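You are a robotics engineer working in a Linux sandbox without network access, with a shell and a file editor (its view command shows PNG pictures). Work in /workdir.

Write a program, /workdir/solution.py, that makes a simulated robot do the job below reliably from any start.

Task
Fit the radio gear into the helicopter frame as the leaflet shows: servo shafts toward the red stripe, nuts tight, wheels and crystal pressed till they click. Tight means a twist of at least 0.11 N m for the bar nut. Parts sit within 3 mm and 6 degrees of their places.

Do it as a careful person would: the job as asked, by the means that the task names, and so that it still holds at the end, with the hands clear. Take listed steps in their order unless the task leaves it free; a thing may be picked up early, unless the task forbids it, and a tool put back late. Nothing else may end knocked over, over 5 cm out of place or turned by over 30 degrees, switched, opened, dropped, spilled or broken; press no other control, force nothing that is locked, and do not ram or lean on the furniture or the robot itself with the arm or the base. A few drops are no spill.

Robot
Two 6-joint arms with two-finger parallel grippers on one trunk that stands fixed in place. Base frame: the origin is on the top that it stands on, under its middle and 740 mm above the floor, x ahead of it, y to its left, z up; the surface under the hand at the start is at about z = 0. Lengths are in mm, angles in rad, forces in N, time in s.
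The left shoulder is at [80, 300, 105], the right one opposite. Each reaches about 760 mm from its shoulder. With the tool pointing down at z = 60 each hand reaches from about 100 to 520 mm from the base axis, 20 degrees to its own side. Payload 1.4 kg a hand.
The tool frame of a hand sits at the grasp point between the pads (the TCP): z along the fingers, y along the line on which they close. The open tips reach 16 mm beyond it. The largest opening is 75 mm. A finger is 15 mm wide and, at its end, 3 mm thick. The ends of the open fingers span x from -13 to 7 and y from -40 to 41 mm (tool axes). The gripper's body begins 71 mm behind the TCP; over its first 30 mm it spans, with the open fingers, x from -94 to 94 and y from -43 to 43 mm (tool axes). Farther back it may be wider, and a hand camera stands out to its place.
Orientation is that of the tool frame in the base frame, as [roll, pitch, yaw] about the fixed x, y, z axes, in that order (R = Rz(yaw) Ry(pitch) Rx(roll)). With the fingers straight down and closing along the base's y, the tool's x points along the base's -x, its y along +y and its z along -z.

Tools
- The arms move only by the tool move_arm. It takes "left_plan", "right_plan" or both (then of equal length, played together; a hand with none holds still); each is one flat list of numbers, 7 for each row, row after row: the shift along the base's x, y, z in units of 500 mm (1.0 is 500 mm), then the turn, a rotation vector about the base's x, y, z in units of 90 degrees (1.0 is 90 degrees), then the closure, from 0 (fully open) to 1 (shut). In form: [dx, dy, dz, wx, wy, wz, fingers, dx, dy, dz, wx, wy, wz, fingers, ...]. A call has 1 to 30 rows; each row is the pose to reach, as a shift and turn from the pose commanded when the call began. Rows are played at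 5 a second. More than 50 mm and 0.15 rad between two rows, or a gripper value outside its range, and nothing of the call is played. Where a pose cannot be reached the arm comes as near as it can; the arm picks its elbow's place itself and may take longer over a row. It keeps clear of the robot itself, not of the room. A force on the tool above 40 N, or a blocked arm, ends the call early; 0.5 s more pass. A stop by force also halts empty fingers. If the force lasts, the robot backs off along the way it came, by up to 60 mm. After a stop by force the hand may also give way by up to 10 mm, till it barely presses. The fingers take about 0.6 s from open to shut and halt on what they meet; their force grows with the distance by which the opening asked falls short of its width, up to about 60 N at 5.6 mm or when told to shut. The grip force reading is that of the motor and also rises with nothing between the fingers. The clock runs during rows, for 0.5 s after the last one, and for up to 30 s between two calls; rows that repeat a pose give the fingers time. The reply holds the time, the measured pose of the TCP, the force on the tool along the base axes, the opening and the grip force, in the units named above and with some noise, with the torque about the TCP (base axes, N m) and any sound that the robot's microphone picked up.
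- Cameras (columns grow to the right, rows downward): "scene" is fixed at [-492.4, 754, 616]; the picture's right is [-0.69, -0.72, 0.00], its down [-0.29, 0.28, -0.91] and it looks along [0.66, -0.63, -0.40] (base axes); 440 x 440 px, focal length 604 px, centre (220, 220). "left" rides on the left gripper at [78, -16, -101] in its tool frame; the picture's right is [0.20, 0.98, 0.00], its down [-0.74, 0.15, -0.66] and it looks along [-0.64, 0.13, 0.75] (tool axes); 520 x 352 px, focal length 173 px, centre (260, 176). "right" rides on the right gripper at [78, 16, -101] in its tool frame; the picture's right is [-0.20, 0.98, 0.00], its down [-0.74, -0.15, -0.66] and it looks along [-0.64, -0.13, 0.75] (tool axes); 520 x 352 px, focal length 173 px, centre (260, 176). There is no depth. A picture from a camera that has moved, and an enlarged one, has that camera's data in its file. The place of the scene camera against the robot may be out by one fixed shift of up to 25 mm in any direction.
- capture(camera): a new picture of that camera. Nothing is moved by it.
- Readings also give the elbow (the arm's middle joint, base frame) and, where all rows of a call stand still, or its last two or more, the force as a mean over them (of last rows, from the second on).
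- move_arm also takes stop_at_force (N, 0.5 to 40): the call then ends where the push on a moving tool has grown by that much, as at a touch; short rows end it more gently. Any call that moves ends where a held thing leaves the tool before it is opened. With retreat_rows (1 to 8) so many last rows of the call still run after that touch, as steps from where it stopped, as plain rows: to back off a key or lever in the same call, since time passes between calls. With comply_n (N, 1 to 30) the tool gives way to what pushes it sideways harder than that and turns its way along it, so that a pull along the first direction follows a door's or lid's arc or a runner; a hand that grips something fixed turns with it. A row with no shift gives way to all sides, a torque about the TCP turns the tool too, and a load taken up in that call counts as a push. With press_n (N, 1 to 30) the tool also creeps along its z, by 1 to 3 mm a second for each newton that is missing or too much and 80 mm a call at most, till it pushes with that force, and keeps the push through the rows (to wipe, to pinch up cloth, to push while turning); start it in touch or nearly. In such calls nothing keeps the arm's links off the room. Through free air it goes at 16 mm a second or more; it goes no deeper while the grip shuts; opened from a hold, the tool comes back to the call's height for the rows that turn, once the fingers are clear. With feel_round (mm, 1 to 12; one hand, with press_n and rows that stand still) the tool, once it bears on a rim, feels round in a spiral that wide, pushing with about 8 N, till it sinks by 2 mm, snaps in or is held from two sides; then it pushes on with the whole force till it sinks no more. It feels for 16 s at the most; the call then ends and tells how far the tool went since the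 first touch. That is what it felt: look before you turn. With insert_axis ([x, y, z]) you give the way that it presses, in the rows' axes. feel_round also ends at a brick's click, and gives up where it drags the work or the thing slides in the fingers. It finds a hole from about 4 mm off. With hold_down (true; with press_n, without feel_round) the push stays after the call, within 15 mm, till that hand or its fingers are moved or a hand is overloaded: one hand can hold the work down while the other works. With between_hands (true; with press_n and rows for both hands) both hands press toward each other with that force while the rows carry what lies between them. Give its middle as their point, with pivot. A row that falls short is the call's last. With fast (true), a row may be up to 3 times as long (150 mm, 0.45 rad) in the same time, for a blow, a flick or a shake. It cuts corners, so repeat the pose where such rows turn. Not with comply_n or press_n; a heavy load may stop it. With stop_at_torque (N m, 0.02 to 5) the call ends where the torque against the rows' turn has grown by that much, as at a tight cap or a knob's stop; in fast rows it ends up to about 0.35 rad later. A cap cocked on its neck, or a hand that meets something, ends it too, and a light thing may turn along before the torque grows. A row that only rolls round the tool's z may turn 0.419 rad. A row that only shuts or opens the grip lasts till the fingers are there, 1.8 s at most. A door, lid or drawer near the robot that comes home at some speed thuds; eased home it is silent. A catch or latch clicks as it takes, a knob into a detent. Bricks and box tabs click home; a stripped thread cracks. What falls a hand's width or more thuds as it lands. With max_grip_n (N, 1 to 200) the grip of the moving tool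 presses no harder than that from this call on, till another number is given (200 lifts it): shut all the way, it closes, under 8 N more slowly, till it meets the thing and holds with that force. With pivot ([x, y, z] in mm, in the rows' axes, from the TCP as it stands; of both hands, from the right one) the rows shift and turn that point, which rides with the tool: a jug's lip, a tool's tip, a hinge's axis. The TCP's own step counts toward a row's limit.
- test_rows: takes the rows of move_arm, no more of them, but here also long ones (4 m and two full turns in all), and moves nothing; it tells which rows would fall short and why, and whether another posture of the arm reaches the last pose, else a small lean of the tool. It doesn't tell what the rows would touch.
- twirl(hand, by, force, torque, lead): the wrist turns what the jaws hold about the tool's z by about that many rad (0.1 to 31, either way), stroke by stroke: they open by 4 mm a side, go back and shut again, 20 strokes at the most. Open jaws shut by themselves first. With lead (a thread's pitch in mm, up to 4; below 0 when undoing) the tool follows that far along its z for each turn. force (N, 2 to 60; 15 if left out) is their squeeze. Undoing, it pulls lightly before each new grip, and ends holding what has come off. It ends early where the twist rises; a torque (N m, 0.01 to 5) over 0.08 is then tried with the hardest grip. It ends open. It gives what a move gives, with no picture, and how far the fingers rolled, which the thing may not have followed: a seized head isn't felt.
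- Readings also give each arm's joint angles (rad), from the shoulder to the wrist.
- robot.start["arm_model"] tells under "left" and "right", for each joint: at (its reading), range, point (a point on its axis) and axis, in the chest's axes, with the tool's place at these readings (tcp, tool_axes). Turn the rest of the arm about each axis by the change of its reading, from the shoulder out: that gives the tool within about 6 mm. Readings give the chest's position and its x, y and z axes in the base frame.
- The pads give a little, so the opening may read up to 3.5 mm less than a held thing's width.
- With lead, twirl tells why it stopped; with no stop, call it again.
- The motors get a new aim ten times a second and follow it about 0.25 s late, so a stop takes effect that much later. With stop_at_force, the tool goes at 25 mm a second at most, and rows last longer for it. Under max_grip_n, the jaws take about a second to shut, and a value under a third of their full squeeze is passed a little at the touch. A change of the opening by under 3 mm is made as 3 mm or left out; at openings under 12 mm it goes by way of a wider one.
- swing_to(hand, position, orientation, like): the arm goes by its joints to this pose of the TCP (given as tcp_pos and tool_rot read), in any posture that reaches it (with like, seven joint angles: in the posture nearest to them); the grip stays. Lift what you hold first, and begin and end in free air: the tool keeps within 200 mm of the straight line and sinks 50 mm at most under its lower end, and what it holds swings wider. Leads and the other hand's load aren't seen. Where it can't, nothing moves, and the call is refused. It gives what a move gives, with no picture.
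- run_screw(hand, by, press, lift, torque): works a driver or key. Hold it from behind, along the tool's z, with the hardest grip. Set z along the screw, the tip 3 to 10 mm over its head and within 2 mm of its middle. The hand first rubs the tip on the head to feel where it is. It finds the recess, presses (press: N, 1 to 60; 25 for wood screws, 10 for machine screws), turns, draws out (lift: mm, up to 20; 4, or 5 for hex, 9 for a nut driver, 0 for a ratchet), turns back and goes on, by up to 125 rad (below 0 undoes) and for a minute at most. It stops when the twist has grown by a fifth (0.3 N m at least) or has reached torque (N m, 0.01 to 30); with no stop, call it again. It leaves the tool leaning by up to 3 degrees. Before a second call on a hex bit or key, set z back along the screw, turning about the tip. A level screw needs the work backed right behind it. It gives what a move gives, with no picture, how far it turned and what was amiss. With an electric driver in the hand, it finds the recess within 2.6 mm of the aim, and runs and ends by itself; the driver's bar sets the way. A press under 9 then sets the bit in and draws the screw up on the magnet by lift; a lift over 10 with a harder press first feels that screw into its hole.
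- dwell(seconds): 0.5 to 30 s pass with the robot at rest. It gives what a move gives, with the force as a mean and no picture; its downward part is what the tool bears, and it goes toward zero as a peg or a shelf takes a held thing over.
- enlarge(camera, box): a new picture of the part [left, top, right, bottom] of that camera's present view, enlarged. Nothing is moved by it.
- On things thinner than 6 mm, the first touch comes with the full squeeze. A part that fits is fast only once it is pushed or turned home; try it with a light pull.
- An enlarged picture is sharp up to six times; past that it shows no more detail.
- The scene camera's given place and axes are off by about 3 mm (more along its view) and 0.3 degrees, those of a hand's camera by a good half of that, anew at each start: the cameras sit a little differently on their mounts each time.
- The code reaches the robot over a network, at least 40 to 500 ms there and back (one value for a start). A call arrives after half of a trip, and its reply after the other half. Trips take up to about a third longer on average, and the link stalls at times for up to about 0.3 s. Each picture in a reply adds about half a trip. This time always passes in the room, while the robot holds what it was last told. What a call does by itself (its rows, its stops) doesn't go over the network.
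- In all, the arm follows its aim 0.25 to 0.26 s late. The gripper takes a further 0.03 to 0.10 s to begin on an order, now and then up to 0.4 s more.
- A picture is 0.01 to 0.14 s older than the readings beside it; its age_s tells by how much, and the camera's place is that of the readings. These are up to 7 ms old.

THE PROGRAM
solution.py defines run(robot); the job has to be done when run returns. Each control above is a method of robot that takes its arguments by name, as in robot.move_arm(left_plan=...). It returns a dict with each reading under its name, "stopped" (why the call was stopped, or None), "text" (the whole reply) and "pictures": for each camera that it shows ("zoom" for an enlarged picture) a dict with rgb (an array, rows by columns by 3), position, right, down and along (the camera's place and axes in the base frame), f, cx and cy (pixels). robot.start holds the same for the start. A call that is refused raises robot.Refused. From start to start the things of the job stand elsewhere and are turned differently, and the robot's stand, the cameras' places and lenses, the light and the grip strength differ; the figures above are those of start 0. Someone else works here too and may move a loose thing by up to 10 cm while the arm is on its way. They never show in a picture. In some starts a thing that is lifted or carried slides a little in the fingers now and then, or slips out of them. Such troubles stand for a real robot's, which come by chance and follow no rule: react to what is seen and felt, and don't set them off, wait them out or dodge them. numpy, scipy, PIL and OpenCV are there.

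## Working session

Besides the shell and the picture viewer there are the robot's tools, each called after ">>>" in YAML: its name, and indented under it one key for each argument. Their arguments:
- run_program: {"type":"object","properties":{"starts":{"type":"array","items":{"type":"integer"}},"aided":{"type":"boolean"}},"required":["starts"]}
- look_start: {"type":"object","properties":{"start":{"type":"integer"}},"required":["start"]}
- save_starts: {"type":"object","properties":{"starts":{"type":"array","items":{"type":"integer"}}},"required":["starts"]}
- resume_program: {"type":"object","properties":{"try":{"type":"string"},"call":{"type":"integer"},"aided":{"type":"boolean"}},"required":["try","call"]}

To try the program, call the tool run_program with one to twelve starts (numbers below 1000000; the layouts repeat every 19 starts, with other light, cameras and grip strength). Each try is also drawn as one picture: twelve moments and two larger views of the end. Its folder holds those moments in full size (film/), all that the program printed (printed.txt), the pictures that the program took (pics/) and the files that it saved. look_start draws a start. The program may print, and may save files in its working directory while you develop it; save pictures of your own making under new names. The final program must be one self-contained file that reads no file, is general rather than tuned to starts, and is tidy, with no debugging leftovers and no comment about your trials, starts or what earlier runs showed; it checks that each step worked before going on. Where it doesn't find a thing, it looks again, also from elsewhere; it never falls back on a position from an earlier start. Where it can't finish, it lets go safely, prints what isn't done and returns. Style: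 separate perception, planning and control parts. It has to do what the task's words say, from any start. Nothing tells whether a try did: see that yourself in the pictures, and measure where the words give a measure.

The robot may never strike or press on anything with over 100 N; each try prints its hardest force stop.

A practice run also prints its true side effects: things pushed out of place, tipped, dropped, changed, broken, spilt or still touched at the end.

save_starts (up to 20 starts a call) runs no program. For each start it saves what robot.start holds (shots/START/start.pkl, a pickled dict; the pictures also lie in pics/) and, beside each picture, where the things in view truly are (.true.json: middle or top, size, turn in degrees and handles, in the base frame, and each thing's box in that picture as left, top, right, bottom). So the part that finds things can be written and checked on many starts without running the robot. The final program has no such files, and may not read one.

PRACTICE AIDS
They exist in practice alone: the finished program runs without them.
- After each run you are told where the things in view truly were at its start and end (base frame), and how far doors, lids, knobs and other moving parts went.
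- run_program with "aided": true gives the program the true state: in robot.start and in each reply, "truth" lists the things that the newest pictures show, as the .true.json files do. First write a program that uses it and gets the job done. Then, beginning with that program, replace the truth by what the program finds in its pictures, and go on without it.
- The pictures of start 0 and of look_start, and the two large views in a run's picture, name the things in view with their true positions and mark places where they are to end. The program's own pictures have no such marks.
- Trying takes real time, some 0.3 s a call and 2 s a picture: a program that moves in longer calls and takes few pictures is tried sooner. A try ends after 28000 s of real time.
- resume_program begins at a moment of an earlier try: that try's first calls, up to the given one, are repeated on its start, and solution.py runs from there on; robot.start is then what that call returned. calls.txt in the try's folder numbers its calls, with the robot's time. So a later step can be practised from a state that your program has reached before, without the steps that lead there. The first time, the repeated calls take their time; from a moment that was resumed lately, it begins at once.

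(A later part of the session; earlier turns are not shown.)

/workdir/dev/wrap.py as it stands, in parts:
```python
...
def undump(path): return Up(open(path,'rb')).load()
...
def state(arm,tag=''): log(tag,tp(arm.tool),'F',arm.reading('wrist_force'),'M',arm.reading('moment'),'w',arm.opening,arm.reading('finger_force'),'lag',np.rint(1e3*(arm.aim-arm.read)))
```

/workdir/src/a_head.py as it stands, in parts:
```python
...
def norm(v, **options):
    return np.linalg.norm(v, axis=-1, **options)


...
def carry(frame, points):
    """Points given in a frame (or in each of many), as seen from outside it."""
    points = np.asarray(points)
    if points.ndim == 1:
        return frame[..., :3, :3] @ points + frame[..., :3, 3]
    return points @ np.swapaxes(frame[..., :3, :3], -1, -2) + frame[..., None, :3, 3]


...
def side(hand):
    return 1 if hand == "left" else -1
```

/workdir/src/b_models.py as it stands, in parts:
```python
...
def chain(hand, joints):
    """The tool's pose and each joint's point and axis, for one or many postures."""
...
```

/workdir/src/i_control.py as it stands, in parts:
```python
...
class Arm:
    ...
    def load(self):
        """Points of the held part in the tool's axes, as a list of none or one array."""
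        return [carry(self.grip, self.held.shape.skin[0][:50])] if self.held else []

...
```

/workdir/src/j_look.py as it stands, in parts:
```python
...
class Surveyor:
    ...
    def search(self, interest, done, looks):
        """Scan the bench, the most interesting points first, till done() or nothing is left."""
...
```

```bash
cd /workdir && cat src/f_find.py; sed -n 1,117p src/e_calibration.py
```

```text
# ======================================================================================
# Perception: finding things
# ======================================================================================

RANDOM = np.random.default_rng(1)
BENCH_PITCH = 2.5
BENCH = np.stack([*np.mgrid[-490:135:BENCH_PITCH, -410:350:BENCH_PITCH], np.zeros((250, 304))], -1)


class Evidence:
    """What a view shows beyond the bodies that are known to be in it."""
    COARSE = 4

    def __init__(self, view, bodies):
        self.view, self.bodies = view, [*bodies, *view.blockers]
        pixels = np.mgrid[1.5:view.size[0]:self.COARSE, 1.5:view.size[1]:self.COARSE].T
        hits = cast(self.bodies, view.eye, view.eye + view.rays(pixels.reshape(-1, 2)))
        self.depth, material, self.which = (hit.reshape(pixels.shape[:2]) for hit in hits)
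        self.suits = colour_table()[:, view.binned]
        self.known = np.zeros(view.binned.shape, np.float32)
        for index in np.unique(material[material >= 0]):
            np.maximum(self.known, self.suits[index] * self.spread(material == index), out=self.known)
        self.hidden = self.spread(self.which >= len(bodies))

    def spread(self, mask):
        grown = cv2.dilate(mask.astype(np.uint8), np.ones((3, 3), np.uint8))
        return cv2.resize(grown, self.view.size, interpolation=cv2.INTER_NEAREST)

    def spots(self, kind, ground):
        """Places, with strengths, where a patch of a part's colours and size is unexplained."""
        new = self.suits[[MATERIAL[name] for name in kind.colours]].max(0) - self.known - self.hidden
        points = BENCH + (ground.under(BENCH) + np.ptp(kind.shape.corners, 0).min() * 0.7)[..., None] * Z
        heat = cv2.remap(np.maximum(new, 0), self.view.project(points)[0].astype(np.float32), None, cv2.INTER_LINEAR)
        width = kind.patch / BENCH_PITCH
        heat = cv2.GaussianBlur(heat, (0, 0), 0.25 * width) - cv2.GaussianBlur(heat, (0, 0), 0.9 * width)
        peaks = (heat > 0.26) & (heat == cv2.dilate(heat, np.ones((2 * round(0.7 * width) + 1,) * 2)))
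        return list(zip(heat[peaks], points[peaks]))

    def explains(self, points):
        """Whether the view sees past each point onto something that is known."""
        clear = cv2.erode(cv2.blur(self.known, (5, 5)), np.ones((3, 3))) * (1 - self.hidden)
        pixels, depth = self.view.project(points)
        pixels = pixels.astype(np.float32)
        return (cv2.remap(clear, pixels, None, cv2.INTER_NEAREST) > 0.45) & (
            depth < cv2.remap(self.depth, pixels / self.COARSE, None, cv2.INTER_NEAREST))

    def lookup(self, points, materials):
        """How well each point's colour suits its material and the backdrop, and if it shows."""
        pixels, depth = self.view.project(points)
        u, v = (np.clip(pixels[..., k] + 0.5, 0, self.view.size[k] - 1).astype(np.intp) for k in (0, 1))
        shows = (np.abs(u - pixels[..., 0]) + np.abs(v - pixels[..., 1]) <= 1) & (
            depth < self.depth[v // self.COARSE, u // self.COARSE] + 5)
        return self.suits[materials, v, u], self.known[v, u], shows

    def gain(self, shape, poses):
        """The area (mm^2) that the shape would explain at each pose, less that it would spoil."""
        points, normals, materials = shape.skin
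        sight = unit(carry(inverse(poses), self.view.eye) - shape.middle)
        suits, known, shows = self.lookup(carry(poses, points), materials)
        return (np.maximum(sight @ normals.T, 0) * (suits - 0.8 * known - 0.2) * shows).sum(-1)

    def agreement(self, body):
        """How well the colours agree with a body (0 to 1), the share of it that shows, and its gain."""
        view = self.view
        pixels = view.project(carry(body.pose, body.shape.corners))[0]
        (left, top), (right, bottom) = pixels.min(0), pixels.max(0)
        rays = view.rays(np.mgrid[left:right:64j, top:bottom:64j].reshape(2, -1).T)
        depth, material, _ = cast([body], view.eye, view.eye + rays)
        on = material >= 0
        suits, known, shows = self.lookup(view.eye + rays[on] * depth[on, None], material[on])
        area = (right - left) * (bottom - top) * (depth[on] / view.f / 63) ** 2
        gain = (suits - 0.8 * known - 0.2) * shows @ area
        trust = shows * body.shape.trust[material[on]]
        return suits @ trust / (trust.sum() + 1e-9), shows.sum() / (len(shows) + 1e-9), gain

    def lacks(self, part):
        """Whether the part's place is well in view and the part is not there."""
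        if not in_plain_view(self.view.camera, part.middle[None])[0]:
            return False
        agreement, shown, _ = self.agreement(part)
        return shown > 0.7 and agreement < 0.25


def climb(poses, score, vary, rounds=7):
    """Improve many guesses side by side, dropping the worse half each round."""
    values, budget = score(poses), len(poses)
    for step in range(rounds):
        keep = np.argsort(-values)[:max(len(poses) // 2, 8)]
        poses, values = poses[keep], values[keep]
        trials = vary(np.repeat(poses, budget // len(poses), 0), 0.72 ** step)
        results = score(trials).reshape(len(poses), -1)
        best = trials.reshape(len(poses), -1, 4, 4)[np.arange(len(poses)), results.argmax(1)]
        better = results.max(1) > values
        poses[better], values[better] = best[better], results.max(1)[better]
    order = np.argsort(-values)
    return poses[order], values[order]


def jiggled(poses, pivot, shift, twist, axes=np.eye(3)):
    """Poses moved at random along some axes, turning about a point of theirs."""
    steps = RANDOM.normal(size=(len(poses), 2, 3)) * [shift, twist] * RANDOM.uniform(0.3, 1.3, (len(poses), 1, 1))
    return nudged(poses @ pose(pivot), (steps @ axes[:3, :3].T).reshape(-1, 6)) @ pose(-pivot)


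def upright(up):
    """A rotation that makes a direction point up."""
    return turn(np.pi * X) if up[2] < -0.999 else swing(up, Z)


def fit_part(shape, guess, views, others, prior, slack, pivot=None):
    """Fit a part's edges; a wheel is also turned till its dots lie on the dark spots."""
    fit = fit_edges(shape, guess, views, others, prior, slack, pivot=pivot)
    if shape is not WHEEL:
        return fit
    turns = pose(rotation=turn(np.arange(-15, 15, 2)[:, None] * DEG * Z))
    light = sum(view.sample(view.project(carry(fit.pose @ turns, WHEEL_DOTS))[0], 1).sum((1, 2)) for view in views)
    best = turns[light.argmin()]
    return fit_edges(shape, fit.pose @ best, views, others, prior, 0.5, guess @ best, pivot)


def track(part, views, others, prior, tool=None):
    """Fit a part near where it is believed to be; if that fits badly, seek it farther off.

    A part in a tool's fingers can only slide and turn between the pads.
    """
    shape = part.shape
    pivot = shape.middle if tool is None else carry(inverse(part.pose) @ tool, PAD)
    best = fit_part(shape, part.pose, views, others, prior, 1.5, pivot)
    if best.support > 0.76:
        return best
    if tool is None:
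        shift, twist, axes = np.full(3, 5.0), np.full(3, 0.2), np.eye(3)
    else:
        shift, twist, axes = np.array([5, 0.3, 5]), np.array([0.01, 0.25, 0.01]), tool
    evidence = [Evidence(view, others) for view in views]

    def vary(poses, scale):
        return jiggled(poses, pivot, shift * scale, twist * scale, axes)

    guesses, _ = climb(vary(np.tile(part.pose, (200, 1, 1)), 1),
                       lambda poses: sum(seen.gain(shape, poses) for seen in evidence), vary)
    fits = [fit_part(shape, guess, views, others, stiffness(shift / 2, twist / 2, axes), 2, pivot) for guess in guesses[:6:2]]
    return max([best, *fits], key=lambda fit: fit.support + 0.06 * (fit is best) - (fit.count < best.count / 2))


@dataclass
class Sighting:
    """A part's pose as the views give it, and how well its edges and colours agree."""
    pose: np.ndarray
    support: float
    agreement: float
    shown: float
    merit: float

    @property
    def likely(self):
        return self.shown > 0.4 and min(self.support, self.agreement) > 0.4 and self.support + self.agreement > 1

    @property
    def sure(self):
        return self.shown > 0.5 and min(self.support, self.agreement) > 0.5 and self.support + self.agreement > 1.25


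class Finder:
    """Finds the pose of a loose part in a few views, with the other bodies known."""

    def __init__(self, views, bodies, relief):
        self.views, self.bodies, self.relief = views, bodies, relief
        self.evidence = [Evidence(view, bodies) for view in views]

    def gain(self, shape, poses):
        return sum(evidence.gain(shape, poses) for evidence in self.evidence) / len(self.evidence)

    def guesses(self, kind, near, rest):
        """Likely poses near a point, with their gains: with a direction up or, for None, leaning anyhow."""
        shape, leaning = kind.shape, rest is None
        if leaning:
            turns = Rotation.random(800, RANDOM).as_matrix()
        else:
            turns = turn(np.linspace(0, 2 * np.pi, 120)[:, None] * Z) @ upright(rest)
        shift = min(0.2 * shape.radius, 6) * (X + Y)
        twist = min(0.4, 12 / shape.radius) * (Z + leaning * (X + Y))

        def score(poses):
            return self.gain(shape, poses) / shape.area - 0.03 * self.relief.wobble(shape, poses)

        def vary(poses, scale):
            slid = poses @ pose(RANDOM.normal(0, 0.1 * scale, (len(poses), 3)) * (shape.high - shape.low))
            return self.relief.settle(shape, jiggled(slid, shape.middle, shift * scale, twist * scale))

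        along = RANDOM.normal(0, 0.15, (len(turns), 3)) * (shape.high - shape.low)
        distinct = []
        for guess, value in zip(*climb(vary(pose(near, turns) @ pose(along - shape.middle), 0.4), score, vary)):
            if all(kind.difference(guess, known) > 0.4 * shape.radius for known, _ in distinct):
                distinct.append((guess, value))
        return distinct[:4 if leaning else 2]

    def glimpse(self, kind, near):
        """Roughly where a part's middle would be near a point; None if it would explain little."""
        guess, gain = max((self.guesses(kind, near, rest)[0] for rest in kind.rests[:2]), key=lambda g: g[1])
        return carry(guess, kind.shape.middle) if gain > 0.04 else None

    def fit(self, kind, guess, leaning, slack=2.0):
        """Fit a guess to each view on its own, since the views disagree a little, and merge the fits."""
        shape, middle = kind.shape, pose(kind.shape.middle)
        prior = stiffness([5, 5, 1.5], 0.15) if leaning else stiffness([5, 5, 0.3], [0.003, 0.003, 0.15])
        weight, pull, marks = prior.copy(), np.zeros(6), []
        for view, evidence in zip(self.views, self.evidence):
            fit = fit_part(shape, guess, [view], self.bodies, prior, slack)
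            agreement, shown, gain = evidence.agreement(Body(shape, fit.pose))
            edges = (fit.support - 0.45) * fit.count * shape.spacing / (6 * shape.radius)
            marks.append((shown + 1e-6, fit.support, agreement, edges + gain / shape.area))
            certainty = loosened(fit.information, 0.5, 0.01)
            weight += certainty
            pull += certainty @ step_between(guess @ middle, kind.nearest(fit.pose, guess) @ middle)
        merged = nudged(guess @ middle, np.linalg.solve(weight, pull)) @ inverse(middle)
        shown, support, agreement, merit = np.transpose(marks)
        likely = 0.1 * merged[2, 2] - 0.15 * leaning - 0.03 * self.relief.wobble(shape, merged)
        return Sighting(merged, np.average(support, weights=shown), np.average(agreement, weights=shown),
                        shown.max(), merit.mean() + likely)

    def locate(self, kind, near, expected=None):
        """The best sighting of a part near a point, or None."""
        shape = kind.shape
        around = near + RANDOM.uniform(-1, 1, (80, 3)) * (shape.radius + 3)
        uneven = np.ptp(self.relief.under(around)) > 2
        found = [] if expected is None else [self.fit(kind, expected, expected[2, 2] < 0.999, 3)]
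        for leaning in (False, True):
            if leaning and any(s.sure and (s.support > 0.9 or not uneven) for s in found):
                break
            guesses = [g for rest in ([None] if leaning else kind.rests) for g in self.guesses(kind, near, rest)]
            enough = max(max(value for _, value in guesses) - 0.25, 0.05)
            fits = [self.fit(kind, guess, leaning) for guess, value in guesses if value > enough]
            if fits:
                best = max(fits, key=lambda s: s.merit)
                fits += [self.fit(kind, flipped, leaning) for flipped in self.flips(kind, best.pose, leaning)]
            found += fits
        return max(found, key=lambda s: s.merit, default=None)

    def flips(self, kind, frame, leaning):
        """Poses with much the same outline, which only details tell apart."""
        middle, flips = pose(kind.shape.middle), [frame]
        quarters = [np.pi / 2 * Z] if kind.shape is GYRO else []
        for vector in [np.pi * X, np.pi * Y, np.pi * Z] + quarters:
            flip = frame @ middle @ pose(rotation=turn(vector)) @ inverse(middle)
            rests = leaning or ((flip @ kind.twins)[:, 2, :3] @ np.transpose(kind.rests)).max() > 0.999
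            if rests and all(kind.difference(flip, known) > 1 for known in flips):
                flips.append(flip)
        return flips[1:]


def mat_colour_in(rgb):
    """The colour of the mat: the bluest of the bright, nearly grey areas."""
    features = colour_features(cv2.GaussianBlur(rgb, (0, 0), 2)[::3, ::3]).reshape(-1, 3)
    bright = features[features[:, 0] > np.percentile(features[:, 0], 90) - 0.5]
    grey = bright[norm(bright[:, 1:]) <= max(0.18, np.percentile(norm(bright[:, 1:]), 5))]
    warmth = grey[:, 1:].sum(1)
    return np.median(grey[warmth <= np.percentile(warmth, 8) + 0.015], 0)


def fit_frame(views, start, others, slack, prior):
    """Fit the helicopter frame's edges, from a guess of where it appears to be."""
    return fit_edges(FRAME, start, views, [Body(GROUND, shifted(start, -8 * Z)), *others], prior, slack)


def find_frame(views, guesses, shift, twist):
    """The best fit of the frame that is reached from these guesses of its pose."""
    evidence = [Evidence(view, []) for view in views]
    for seen in evidence:
        seen.known = np.maximum(seen.suits[MATERIAL["mat"]], seen.suits[MATERIAL["wood"]] / 2)
        seen.suits[MATERIAL["red"]] *= 4
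    poses, _ = climb(guesses, lambda poses: sum(seen.gain(FRAME, poses) for seen in evidence),
                     lambda poses, scale: jiggled(poses, FRAME.middle, shift * scale, twist * scale), 9)
    best = None
    for guess in [*poses[:4], *jiggled(poses, FRAME.middle, [4] * 3, [0.02] * 3)]:
        fit = fit_frame(views, guess, [], 5, stiffness(8, 0.04))
        if best is None or fit.support > best.support:
            best = fit_frame(views, fit.pose, [], 2, stiffness(8, 0.04))
        if best.support > 0.8:
            break
    return best


# ======================================================================================
# Perception: where a hand truly is
# ======================================================================================

JOINT_STIFFNESS = np.array([80, 80, 80, 10, 10, 10.])
PLAY_TORQUE = 0.3


class Calibration:
    """Learns from pictures how an arm's readings relate to its true posture in the world.

    Each joint has an offset, play and flex, the camera sits a little off its mount, and the
    arm stands somewhere beside the helicopter frame, which serves as the gauge.
    """
    MEAN = np.r_[[0, -0.005, 0, 0, 0, 0], np.full(6, -0.0027), -0.0007 * np.array([0, 1, 1, 3, 3, 3]), np.zeros(6)]
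    SPREAD = np.r_[[0.001, 0.008, 0.008, 0.06, 0.06, 0.06], np.full(6, 0.0008),
                   0.0003 * np.array([1, 1, 1, 5, 5, 5]), [1.5] * 3, [0.003] * 3]
    BASE_SPREAD = np.array([100, 100, 6, 0.005, 0.005, 1])
    JOINT_NOISE = np.array([4, 4, 4, 8, 8, 8]) * 1e-4

    def __init__(self, hand, nominal_mount):
        self.hand, self.nominal_mount = hand, nominal_mount
        self.errors = self.MEAN.copy()
        self.base = np.eye(4)
        self.finger_fits, self.sightings = [], []
        self.report_weight, self.report_pull = 0.03 * np.eye(6), np.zeros((6, 2))

    @property
    def mount(self):
        return nudged(self.nominal_mount, self.errors[18:])

    def reading_at(self, camera, last_reading):
        """The tool's reading when a picture was taken.

        The picture's camera pose has errors of its own, fixed in the base's axes and in the tool's.
        """
        rows = np.c_[np.eye(3), last_reading[:3, :3]]
        miss = step_between(last_reading @ self.nominal_mount, camera)
        if norm(miss[:3]) < 4:
            self.report_weight += rows.T @ rows
            self.report_pull += rows.T @ miss.reshape(2, 3).T
        error = rows @ np.linalg.solve(self.report_weight, self.report_pull)
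        return nudged(camera, -error.T.ravel()) @ inverse(self.nominal_mount)

    def terms(self, joints, lag):
        """What multiplies each joint's offset, play and flex, given how far it trails its aim."""
        torque = JOINT_STIFFNESS * lag - weight_torque(self.hand, joints)
        return np.array([np.ones(6), np.tanh(torque / PLAY_TORQUE), torque])

    def correction(self, terms):
        """True joint angles less read ones."""
        return (terms * self.errors[:18].reshape(3, 6)).sum(-2)

    def tool(self, joints):
        """The tool's pose in the world for true joint angles."""
        return self.base @ tool_pose(self.hand, joints)

    def joints(self, tool):
        """The true joint angles for a pose of the tool in the world."""
        return joints_for(self.hand, inverse(self.base) @ tool)

    def jacobian(self, joints, point):
        return np.kron(np.eye(2), self.base[:3, :3]) @ jacobian(self.hand, joints, carry(inverse(self.base), point))

    def add_fingers(self, mount, information):
        """Take in the camera's pose on the hand, as a picture of the fingers gives it."""
        self.finger_fits.append((step_between(self.nominal_mount, mount), loosened(information, 0.3, 0.001)))
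        self.solve()

    def add_frame(self, joints, lag, camera, fit):
        """Take in a fit of the frame to views that had this camera pose and these readings."""
        seen = fit.pose @ pose(FRAME.middle)
        arm = self.jacobian(joints, seen[:3, 3]) * self.JOINT_NOISE
        blur = 4 * np.linalg.inv(fit.information + 1e-6 * np.eye(6)) + np.linalg.inv(stiffness(0.15, 0.002))
        self.sightings.append((joints, self.terms(joints, lag), inverse(camera) @ seen, np.linalg.inv(blur + arm @ arm.T)))
        self.solve()

    def solve(self):
        foot = pose(shoulder(self.hand))
        for _ in range(4):
            weight = np.diag(np.r_[self.SPREAD, self.BASE_SPREAD] ** -2.0)
            pull = weight @ np.r_[self.MEAN - self.errors, (foot - self.base @ foot)[2, 3] * Z,
                                  np.cross(self.base[:3, 2], Z)]
            for offset, certainty in self.finger_fits:
                weight[18:24, 18:24] += certainty
                pull[18:24] += certainty @ (offset - self.errors[18:])
            if self.sightings:
                rows, miss, weights = self.mismatch()
                weight += np.einsum("nij,nkj->ik", rows @ weights, rows)
                pull += np.einsum("nij,nj->i", rows @ weights, miss)
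            step = np.linalg.solve(weight, pull)
            self.errors += step[:24]
            self.base = nudged(self.base @ foot, step[24:]) @ inverse(foot)

    def mismatch(self):
        """For each sighting: how the unknowns move it, how far it is off, and its robust weight."""
        joints, terms, seen, weights = map(np.array, zip(*self.sightings))
        tool, points, axes = chain(self.hand, joints + self.correction(terms))
        tool, points, axes = self.base @ tool, carry(self.base, points), axes @ self.base[:3, :3].T
        camera = tool @ self.mount
        seen = camera @ seen

        def turning(about, through):
            return np.concatenate([np.cross(about, seen[:, None, :3, 3] - through), about], -1)

        def free(directions, through):
            return np.concatenate([np.concatenate([directions, 0 * directions], -1), turning(directions, through)], 1)

        rows = np.concatenate([(turning(axes, points)[:, None] * terms[..., None]).reshape(-1, 18, 6),
                               free(np.swapaxes(tool[:, :3, :3], 1, 2), camera[:, None, :3, 3]),
                               free(np.tile(np.eye(3), (len(seen), 1, 1)), points[:, :1])], 1)
        miss = step_between(seen, pose(FRAME.middle))
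        misfit = np.einsum("ni,nij,nj->n", miss, weights, miss)
        return rows, miss, weights / (1 + misfit / 30)[:, None, None] ** 0.7
```

```bash
cd /workdir && cat dev/eng.py dev/wrap.py dev/m6.py dev/sh.py build.sh st lg
```

```text
import glob
for f in sorted(glob.glob('/workdir/src/*.py')): exec(compile(open(f).read(),f,'exec'))
exec(open("/workdir/dev/wrap.py").read())
from ds import load,tile,plot
import pickle,time,sys
np.set_printoptions(precision=2,suppress=True,linewidth=180)
def draw(view,bodies,others=(),im=None,col=(0,255,0),k=1):
    im=cv2.resize(view.rgb,None,fx=k,fy=k,interpolation=cv2.INTER_CUBIC) if im is None else im
    for b in bodies:
        e=outline(b,view,[o for o in list(others)+list(bodies) if o is not b]);u=view.project(carry(b.pose,e.points))[0]
        for p,a,c in zip(u,e.inner,e.outer): cv2.circle(im,np.rint(((p+.5)*k-.5)*16).astype(int),14,col if a!=c else (255,0,255),-1,cv2.LINE_AA,4)
    return im
def cam_pose(c): return pose(c['position'],Rotation.from_matrix(np.c_[c['right'],c['down'],c['along']]).as_matrix())
def read_tool(r,h): return pose(r[h+'_tcp_pos'],Rotation.from_euler('xyz',r[h+'_tool_rot']).as_matrix())

# ---------------- dev harness ----------------
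import pickle,time,traceback,io
np.set_printoptions(precision=2,suppress=True,linewidth=200)
_NAMED={n:v for n,v in list(globals().items()) if isinstance(v,Shape)};_NAMED.update({'K'+n:k for n,k in KINDS.items()});_NAMED.update({'L%d'%i:k for i,k in enumerate(LIMBS)})
_NAMED.update({'S%d'%i:k for i,k in enumerate(SEATS)})
_IDS={id(v):n for n,v in _NAMED.items()};_PIC={}
class Rob:
    def __init__(s,r): s._r=r;s.n=0;s.t=0;s.start=r.start;s.Refused=r.Refused
    def __getattr__(s,name):
        def call(**k):
            s.n+=1;r=getattr(s._r,name)(**k);s.t=r.get('time_s',s.t)
            for c,p in r.get('pictures',{}).items():
                p['rgb']=np.ascontiguousarray(p['rgb'],np.uint8);os.makedirs('d',exist_ok=True);f=_PIC[p['rgb'][::40,::40].tobytes()]=os.getcwd()+'/d/%04d.png'%s.n;cv2.imwrite(f,p['rgb'][...,::-1],[cv2.IMWRITE_PNG_COMPRESSION,1])
            extra=[l for l in r.get('text','').split('\n') if l and not l.startswith(('stops so far','time_s','left_','right_','chest','left joints','right joints'))] if 'time_s' in r else []
            if extra: log('  >',name,' | '.join(extra)[:400])
            return r
        return call
class Pk(pickle.Pickler):
    def persistent_id(s,o):
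        if isinstance(o,Rob): return ('rob',)
        if isinstance(o,(Shape,Kind,Seat)) and id(o) in _IDS: return ('n',_IDS[id(o)])
        if isinstance(o,np.ndarray) and o.dtype==np.uint8 and o.ndim==3 and o[::40,::40].tobytes() in _PIC: return ('pic',_PIC[o[::40,::40].tobytes()])
class Up(pickle.Unpickler):
    def persistent_load(s,p): return ROB if p[0]=='rob' else _NAMED[p[1]] if p[0]=='n' else np.ascontiguousarray(cv2.imread(p[1])[...,::-1])
    def find_class(s,m,n): return globals()[n] if n in globals() and not m.startswith(('numpy','scipy','builtins')) else super().find_class(m,n)
def _mk(n): return object.__new__(globals().get(n,Grasp))
import sys,types
_m=types.ModuleType('devmod');_m._mk=_mk;_mk.__module__='devmod';sys.modules['devmod']=_m
def _red(s,o):
    if type(o).__name__ in globals() and globals()[type(o).__name__] is type(o) and hasattr(o,'__dict__') and not isinstance(o,(Rotation,Exception)):
        return _mk,(type(o).__name__,),{k:v for k,v in vars(o).items() if k not in ('pyramid','binned')}
    return NotImplemented
Pk.reducer_override=_red
ROB=None;_LOG=None
def dump(name,o):
    if ROB is None: return
    os.makedirs('d',exist_ok=True);Pk(open('d/%04d_%s.pkl'%(ROB.n,name),'wb')).dump(o)
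def undump(path): return Up(open(path,'rb')).load()
def log(*a):
    if _LOG: print('[%d %.0fs c%.0f]'%(ROB.n,ROB.t,time.process_time()),*[round(float(x),2) if isinstance(x,(float,np.floating)) else x for x in a],file=_LOG,flush=True)
def spy(cls,name,after):
    f=getattr(cls,name) if cls else globals()[name]
    def g(*a,**k):
        r=f(*a,**k);after(r,*a,**k);return r
    setattr(cls,name,g) if cls else globals().__setitem__(name,g)
def pp(T,shape=None): return '(%.1f %.1f %.1f y%.1f t%.1f)'%(*(carry(T,shape.middle) if shape else T[:3,3]),np.arctan2(T[1,0],T[0,0])/DEG,angle_between(T[:3,2],Z)/DEG)
def mm(s): return s*[1,1,1,57.3,57.3,57.3]
def _loc(r,F,kind,near,*a,**k):
    log('locate',kind.name,len(F.views),r and (pp(r.pose,kind.shape)+' sup %.2f agr %.2f sh %.2f m %.2f %s'%(r.support,r.agreement,r.shown,r.merit,r.sure)));dump('loc_'+kind.name,(F.views,F.bodies,kind,near,r))
spy(Finder,'locate',_loc)
spy(None,'find_frame',lambda r,v,*a:(log('find_frame',pp(r.pose),r.support,r.count),dump('ff',(v,r))))
spy(Calibration,'add_frame',lambda r,c,q,l,cam,f:log('add_frame',c.hand,pp(f.pose),f.support,f.count,'res',mm(c.mismatch()[1][-1])))
def harness(main):
    def run(robot):
        global ROB,_LOG
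        ROB=Rob(robot);_LOG=open('log.txt','w')
        try: main(ROB)
        except Exception: log(traceback.format_exc());print(traceback.format_exc()[-300:])
        log('end')
    return run
_glide=Arm.glide
def _g(s,target,*a,**k):
    q=s.joints;_glide(s,target,*a,**k);e=s.joints-target
    log('   glide',s.hand[0],np.rint((target-q)*1e3).astype(int),'err',(e*1e3).round(1),(s.tool-s.calibration.tool(target))[:3,3].round(1));GL.append((s.hand,q,target,e))
GL=[];Arm.glide=_g
def tp(T): return '(%.0f %.0f %.0f h%.0f l%.0f)'%(*T[:3,3],np.arctan2(-T[0,1],T[1,1])/DEG,np.arcsin(-T[2,0])/DEG)
spy(TransferPlanner,'plan',lambda r,P,*a:log('plan',P.kind.name,r and (r.hand,r.final,round(r.cost,2),r.grasp.contact.tolist(),r.grasp.width,tp(r.start@r.grasp.tool),tp(r.end@r.grasp.tool),pp(r.end))))
_fp=fit_part
def _cg(f):
    def g(S,arm,*a,**k):
        g0=arm.grip;f(S,arm,*a,**k);log('grip',arm.held.kind.name,'w %.1f'%arm.opening,mm(step_between(g0@pose(arm.held.shape.middle),arm.held.kind.nearest(arm.grip,g0)@pose(arm.held.shape.middle))).round(1))
    return g
Handler.check_grip=_cg(Handler.check_grip)
def _tr(r,part,views,others,prior,tool=None):
    log('    track',part.kind.name,len(views),pp(r.pose),r.support,r.count,'moved',part.kind.difference(r.pose,part.pose));dump('sight_'+part.kind.name,(views,others,part.kind,(part.pose,prior,tool),r))
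spy(None,'track',_tr)
def _fe(r,shape,*a,pivot=None,**k):
    if shape is FRAME and pivot is not None: log('    gauge',mm(step_between(pose(pivot),r.pose@pose(pivot))),r.support,r.count)
spy(None,'fit_edges',_fe)
def _sb(s,*a): Exception.__init__(s,*a);log('SETBACK',*a,[f.name for f in traceback.extract_stack()[-5:-1]])
Setback.__init__=_sb
def before(cls,name,pre):
    f=getattr(cls,name)
    def g(*a,**k):
        pre(*a,**k);return f(*a,**k)
    setattr(cls,name,g)
before(Arm,'creep',lambda a,s,p:log('   creep',s))
spy(Arm,'stroke',lambda r,a,d:state(a,'  stroke %.1f'%d))
spy(Arm,'twist',lambda r,a,p:log('    twist',r))
spy(Arm,'press',lambda r,a,p:log('pressed',a.clicked))
spy(Handler,'align',lambda r,*a:log('aligned',r))
spy(Fitter,'install',lambda r,S,seat:(log('INSTALLED',seat.kind.name,[pp(p.pose) for p in S.scene.parts if p.seat is seat]),dump('state',S)))
spy(Fitter,'begin',lambda r,S:(log('BEGUN missing',[k.name for k in S.scene.missing()]),dump('state',S)))
spy(None,'stances',lambda r,*a:log('stance',r[0],len(r[1]),len(r[1]) and tp(r[1][0])))
for _n in 'recover unload seek review push_home screw_down set_down lose release inspect'.split(): before(Fitter,_n,lambda S,*a,_n=_n,**k:log('*',_n))
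def resume(path):
    S=undump(path);ROB.n=int(os.path.basename(path)[:4])
    r=ROB.dwell(seconds=0.5)
    for arm in S.arms.values():
        arm.clicked=False;arm.note(r)
        for k in ('trim','local_error'): vars(arm).setdefault(k,np.zeros(6))
    return S
def state(arm,tag=''): log(tag,tp(arm.tool),'F',arm.reading('wrist_force'),'M',arm.reading('moment'),'w',arm.opening,arm.reading('finger_force'),'lag',np.rint(1e3*(arm.aim-arm.read)))
run=harness(run)
from eng import *
def show(views,others,kind,P,k=3,size=420):
    out=[]
    for v in views:
        u=v.project(carry(P,kind.shape.corners))[0];c=(u.min(0)+u.max(0))/2;k=size/(np.ptp(u,0).max()*1.25+10)
        M=np.array([[-k,0,size/2+k*c[0]],[0,-k,size/2+k*c[1]]]);im=cv2.warpAffine(v.rgb,M,(size,size),flags=cv2.INTER_CUBIC);im=(255*(im/255)**.7).astype(np.uint8)
        e=outline(Body(kind.shape,P),v,others)
        if len(e.points)>3:
          f,w,s,_=measure_edges(e,P,v,.2)
          for p,st in zip(v.project(carry(P,e.points))[0],s): cv2.circle(im,np.rint((M@np.r_[p,1])*16).astype(int),20,(0,255,0) if st>.3 else (255,0,0),-1,cv2.LINE_AA,4)
        out.append(im)
    return out
if __name__=='__main__':
    ims=[]
    for a in sys.argv[1:]:
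        r,n=a.split(':');f=[f for f in glob.glob(f'/workdir/runs/{r}*/d/{int(n):04d}_*.pkl') if 'sight' in f or 'loc' in f][0];D=undump(f)
        ims+=show(D[0],D[1],D[2],D[-1].pose,size=330)
    tile(ims,4)
#!/bin/bash
cd /workdir
if [ -z "$1" ]; then cat src/*.py > solution.py; else cat src/*.py dev/wrap.py "$@" > solution.py; fi
python3 -c "import runpy;runpy.run_path('solution.py')"
#!/usr/bin/env python3
import sys,glob,re,collections
for d in sorted(glob.glob('/workdir/runs/%s_*'%sys.argv[1]),key=lambda d:int(d.split('start')[1])):
    L=open(d+'/log.txt').read().split('\n');n=int(d.split('start')[1]);s=''
    for l in L:
        m=re.match(r'\[(\d+) (\d+)s c(\d+)\] (.*)',l)
        if not m: continue
        c,t,cpu,x=m.groups()
        if x.startswith('INSTALLED'): s+=' '+x.split()[1][:3].upper()
        elif x.startswith('SETBACK'): s+=' <%s %s>'%(c,'slip' if 'left the tool' in x else x[8:].split('[')[0].replace('the part ','')[:32].strip())
        elif x.startswith('BEGUN'): s+=x[13:].replace("'",'')
        elif x.startswith('Traceback'): s+=' CRASH'
        elif x in('* seek','* set_down','* push_home','* lose'): s+=' '+x[2:]
        elif 'heard' in x and 'snap' not in x: s+=' (%s %s)'%(c,x.split('heard: ')[1][:20])
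    print(n,'L%d'%(n%19),t+'s','cpu'+cpu,s)
#!/bin/bash
# lg RUN [from] [to]
d=${1:-$(ls -d /workdir/runs/* | tail -1)}; [ -d "$d" ] || d=$(ls -d /workdir/runs/${1/:/_start}* | head -1)
sed 's/ | stops so far.*//; /> [a-z_]* stops so far/d' $d/log.txt | awk -F'[[ ]' -v a=${2:-0} -v b=${3:-99999} '!/^\[/ || ($2>=a && $2<=b)' | cut -c1-220 | tr -s ' ' | sed 's/ [0-9]*s c[0-9]*\]//; s/^\[//; s/np.float64//g'
```

```bash
cd /workdir && cp -r src src_028 && cat runs/028_*/log.txt | grep '  > ' | sed 's/^\[[^]]*\]//; s/ | stops so far.*//' | sed 's/[0-9][0-9.]*/N/g' | cut -c1-230 | sort | uniq -c | sort -rn | head -24; cat dev/ed.py
cat > dev/w4.py <<'E'
from eng import *
o=sum([pickle.load(open(f,'rb')) for f in glob.glob('../runs/031*/tr.pkl')],[])
def to_line(p,a,b):
    a=np.asarray(a,float);b=np.asarray(b,float)
    t=np.clip(((p-a)*(b-a)).sum(-1)/((b-a)**2).sum(-1),0,1);return norm(p-a-t[...,None]*(b-a))
HB=np.array([[-44, 0, -160], [-44, 0, -75], [80, 0, -110], [-10, 0, -20.]])
def feats(hand,q):
    T,P,_=chain(hand,q);c=np.concatenate([np.stack([P[:,2]*.33+P[:,3]*.67,P[:,3]],1),carry(T,HB)],1);s=side(hand)
    L=[((0,0,0),(0,0,700)),((0,0,0),(0,0,40)),((60,300*s,0),(60,300*s,105)),((60,220*s,0),(60,380*s,0)),((60,-300*s,0),(60,-300*s,105)),((60,-220*s,0),(60,-380*s,0)),(P[:,1:2],P[:,2:3])]
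    return np.stack([to_line(c,a,b) for a,b in L],1)
free=[];hit=[];Q=[]
for hand,path,oq,t in o:
    m=re.search(r'\(row (\d+): ([^;]*)',t);n=int(m[1])-1 if m else 30
    A=feats(hand,path);free+=list(A[4:n])
    if m and 'body' in m[2] and n>5: hit.append(A[n]);Q.append(path[n]*[side(hand),1,1,1,1,1])
free=np.array(free);hit=np.array(hit);print(len(free),len(hit));print(free.min(0).round())
for rb,rl in (([45,45,45,80,40,55],[40,55,55,55,55,55,25]),([50,50,55,85,45,60],[40,60,55,55,55,55,25]),([50,50,55,90,45,65],[40,60,60,55,60,55,30]),([55,55,60,95,50,70],[40,60,60,55,60,55,30])):
    R=np.array(rl)[:,None]+rb;h=(hit-R).min((1,2));f=(free-R).min((1,2))
    print((h>0).sum(),(h>10).sum(),(h>20).sum(),(h>30).sum(),'free flagged',(f<0).sum(),(f<-15).sum(),np.percentile(h,[10,50,90]))
for i in np.argsort(-h)[:14]: print(Q[i],h[i].round(),np.unravel_index((hit[i]-R).argmin(),R.shape))
E
cd dev && python3 w4.py | sed 's/np.int64//g'
```

```text
   1425    > move_arm stops so far: N
    994    > move_arm stops so far: N, the hardest at N N
    497    > swing_to stops so far: N
    435    > swing_to stops so far: N, the hardest at N N
    175    > dwell stops so far: N
    131    > dwell stops so far: N, the hardest at N N
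     28    > move_arm left hand out of reach, approached as far as the arm can: row N (row N: joint N at its end (N is at the shoulder); short by N mm and N rad)
     20    > move_arm heard: snap
     17    > move_arm left hand out of reach, approached as far as the arm can: row N (row N: the arm would meet the robot's body; short by N mm and N rad)
      6    > move_arm left hand out of reach, approached as far as the arm can: row N (row N: the arm would meet the other arm; short by N mm and N rad)
      3    > move_arm the left wrist leant on something, up to N N
      3    > move_arm stops so far: N, the hardest at N N | stopped in row N (left hand): the arm was blocked (hand on something outside); the commanded pose is now the measured one
      3    > move_arm left hand out of reach, approached as far as the arm can: row N (row N: the arm would meet the robot's body; short by N mm and N rad) | the left forearm leant on something, up to N N
      2    > move_arm right hand out of reach, approached as far as the arm can: row N (row N: joint N at its end (N is at the shoulder); short by N mm and N rad)
      1    > move_arm stops so far: N, the hardest at N N | stopped in row N (right hand): the force on the tool passed its limit at N N (the readings are from after the stop); the commanded pose is now the measured one
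      1    > move_arm stops so far: N, the hardest at N N | stopped in row N (left hand): the force on the tool passed its limit at N N (the readings are from after the stop); the commanded pose is now the measured one
      1    > move_arm stops so far: N, the hardest at N N | stopped in row N (left hand): the arm was blocked (arm near the robot's body); the commanded pose is now the measured one
      1    > move_arm stopped in row N (right hand): the held thing left the tool; the commanded pose is now the measured one
def ed(f,*pairs):
    p='/workdir/'+(f if '/' in f else 'src/'+f+'.py');s=open(p).read()
    for pr in pairs:
        if len(pr)==2:
            assert s.count(pr[0])==1,(f,s.count(pr[0]),pr[0]);s=s.replace(*pr)
        else:
            a=s.index(pr[0]);b=s.index(pr[1],a+1) if pr[1] else len(s);s=s[:a]+pr[2]+s[b:]
    open(p,'w').write(s)
19166 220
[[ 10.  17.  23.  39.  11.  45.]
 [216. 156. 119. 114.  79.  73.]
 [152. 160. 109. 115.  57.  77.]
 [253. 225. 148. 112.  90.  50.]
 [273. 212. 172. 116. 112. 100.]
 [300. 256. 197. 137.  96.  88.]
 [ 97. 145.  97. 100.  41.  59.]]
19 2 2 1 free flagged 769 381 [-49.67 -14.31  -2.19]
9 2 1 0 free flagged 957 477 [-54.67 -19.74  -7.19]
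2 2 1 0 free flagged 1172 582 [-58.58 -26.18 -14.74]
2 1 0 0 free flagged 1406 754 [-63.58 -31.18 -19.74]
[-1.19 -0.44  2.25  1.36  0.64  1.53] 16.0 ((0), (3))
[ 1.71 -0.44  2.44  1.07  0.26  1.93] 5.0 ((3), (5))
[ 0.24  0.07  2.36  1.14 -0.11  0.29] -8.0 ((6), (4))
[-0.23 -0.27  2.5   1.15 -0.32  0.55] -10.0 ((2), (3))
[-1.42 -0.07  2.24  1.31  0.18 -0.36] -11.0 ((3), (5))
[-0.59 -0.53  2.44  1.24  0.21 -0.8 ] -11.0 ((2), (3))
[-1.76 -0.81  2.51  1.1   0.29  0.93] -12.0 ((3), (5))
[-0.05 -0.6   2.45  1.25  0.39 -1.77] -12.0 ((2), (3))
[ 0.82 -0.6   2.35  1.18 -0.04 -0.37] -13.0 ((2), (4))
[-0.09 -0.06  2.37  1.21  0.26 -0.22] -13.0 ((6), (4))
[ 0.26 -0.58  2.53  1.11 -0.06  0.95] -14.0 ((2), (3))
[-0.24 -0.15  2.34  1.06  0.11 -0.12] -14.0 ((2), (4))
[-0.6  -0.54  2.4   1.35 -0.37 -1.47] -15.0 ((2), (3))
[ 1.1  -0.51  2.49  1.19  0.3  -1.95] -15.0 ((2), (3))
```

```bash
cd /workdir && grep 'at its end' runs/028_*/log.txt | sed 's/runs.028_start//; s/.log.txt//; s/ [0-9]*s c[0-9]*\]//; s/> move_arm//; s/ hand out of reach, approached as far as the arm can//; s/ at its end (1 is at the shoulder)//; s/ | stops.*//' | tr -s ' ' | cut -c1-100 | awk 'NR%2'; grep -h 'leant' runs/028_*/log.txt | cut -c1-20,100-260 | head -8; grep -c leant runs/028_*/log.txt | tr '\n' ' '
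```

```text
190:[1357 left: row 2 (row 2: joint 4; short by 4.0 mm and 0.0 rad)
191:[1631 right: row 2 (row 2: joint 4; short by 4.0 mm and 0.0 rad)
195:[314 left: row 6 (row 6: joint 4; short by 7.0 mm and 0.017 rad)
195:[347 left: row 6 (row 6: joint 4; short by 12.0 mm and 0.07 rad)
195:[357 left: row 16 (row 16: joint 4; short by 2.0 mm and 0.105 rad)
195:[363 left: row 4 (row 4: joint 4; short by 8.0 mm and 0.07 rad)
195:[372 left: row 11 (row 11: joint 4; short by 4.0 mm and 0.035 rad)
195:[384 left: row 14 (row 14: joint 4; short by 6.0 mm and 0.087 rad)
195:[505 left: row 6 (row 6: joint 4; short by 7.0 mm and 0.035 rad)
195:[518 left: row 10 (row 10: joint 4; short by 4.0 mm and 0.052 rad)
195:[525 left: row 1 (row 1: joint 6; short by 12.0 mm and 0.052 rad)
195:[533 left: row 1 (row 1: joint 6; short by 17.0 mm and 0.07 rad)
195:[540 left: row 1 (row 1: joint 6; short by 10.0 mm and 0.035 rad)
195:[546 left: row 1 (row 1: joint 6; short by 9.0 mm and 0.035 rad)
195:[553 left: row 1 (row 1: joint 6; short by 19.0 mm and 0.052 rad)
[557 666s c75]   > m5: the arm would meet the robot's body; short by 4.0 mm and 0.035 rad) | the left forearm leant on something, up to 13 N
[558 667s c75]   > m the arm would meet the robot's body; short by 4.0 mm and 0.105 rad) | the left forearm leant on something, up to 13 N
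[562 669s c76]   > m the arm would meet the robot's body; short by 8.0 mm and 0.07 rad) | the left forearm leant on something, up to 12 N
[563 671s c76]   > med in row 8 (left hand): the arm was blocked; the commanded pose is now the measured one
[567 675s c76]   > m
[568 678s c76]   > m
runs/028_start190/log.txt:0 runs/028_start191/log.txt:0 runs/028_start192/log.txt:0 runs/028_start193/log.txt:0 runs/028_start194/log.txt:0 runs/028_start195/log.txt:6 runs/028_start196/log.txt:0 runs/028_start197/log.txt:0 
```

```bash
cd /workdir/dev && cat > w5.py <<'E'
from eng import *
for d in sorted(glob.glob('../runs/028*')):
    S=undump(sorted(glob.glob(d+'/d/*state.pkl'))[0])
    print(d[-3:],[(a.calibration.errors[3:6]*1000).round() for a in S.arms.values()])
E
python3 w5.py | sed 's/array//g'
```

```text
190 [([41., -1., -5.]), ([-39.,  19.,  31.])]
191 [([ -14.,  -43., -142.]), ([-87.,  -5.,  -8.])]
192 [([-32.,  29., -13.]), ([ 25., -34.,   8.])]
193 [([-50.,  25., -26.]), ([27., -5., 21.])]
194 [([ -8.,  41., -18.]), ([ 58., -17., -65.])]
195 [([-38.,  16.,  67.]), ([-79.,  41.,  20.])]
196 [([14.,  1., 76.]), ([ -9., -25., -41.])]
197 [([ -2.,  39., -25.]), ([ 10., -22.,   4.])]
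```

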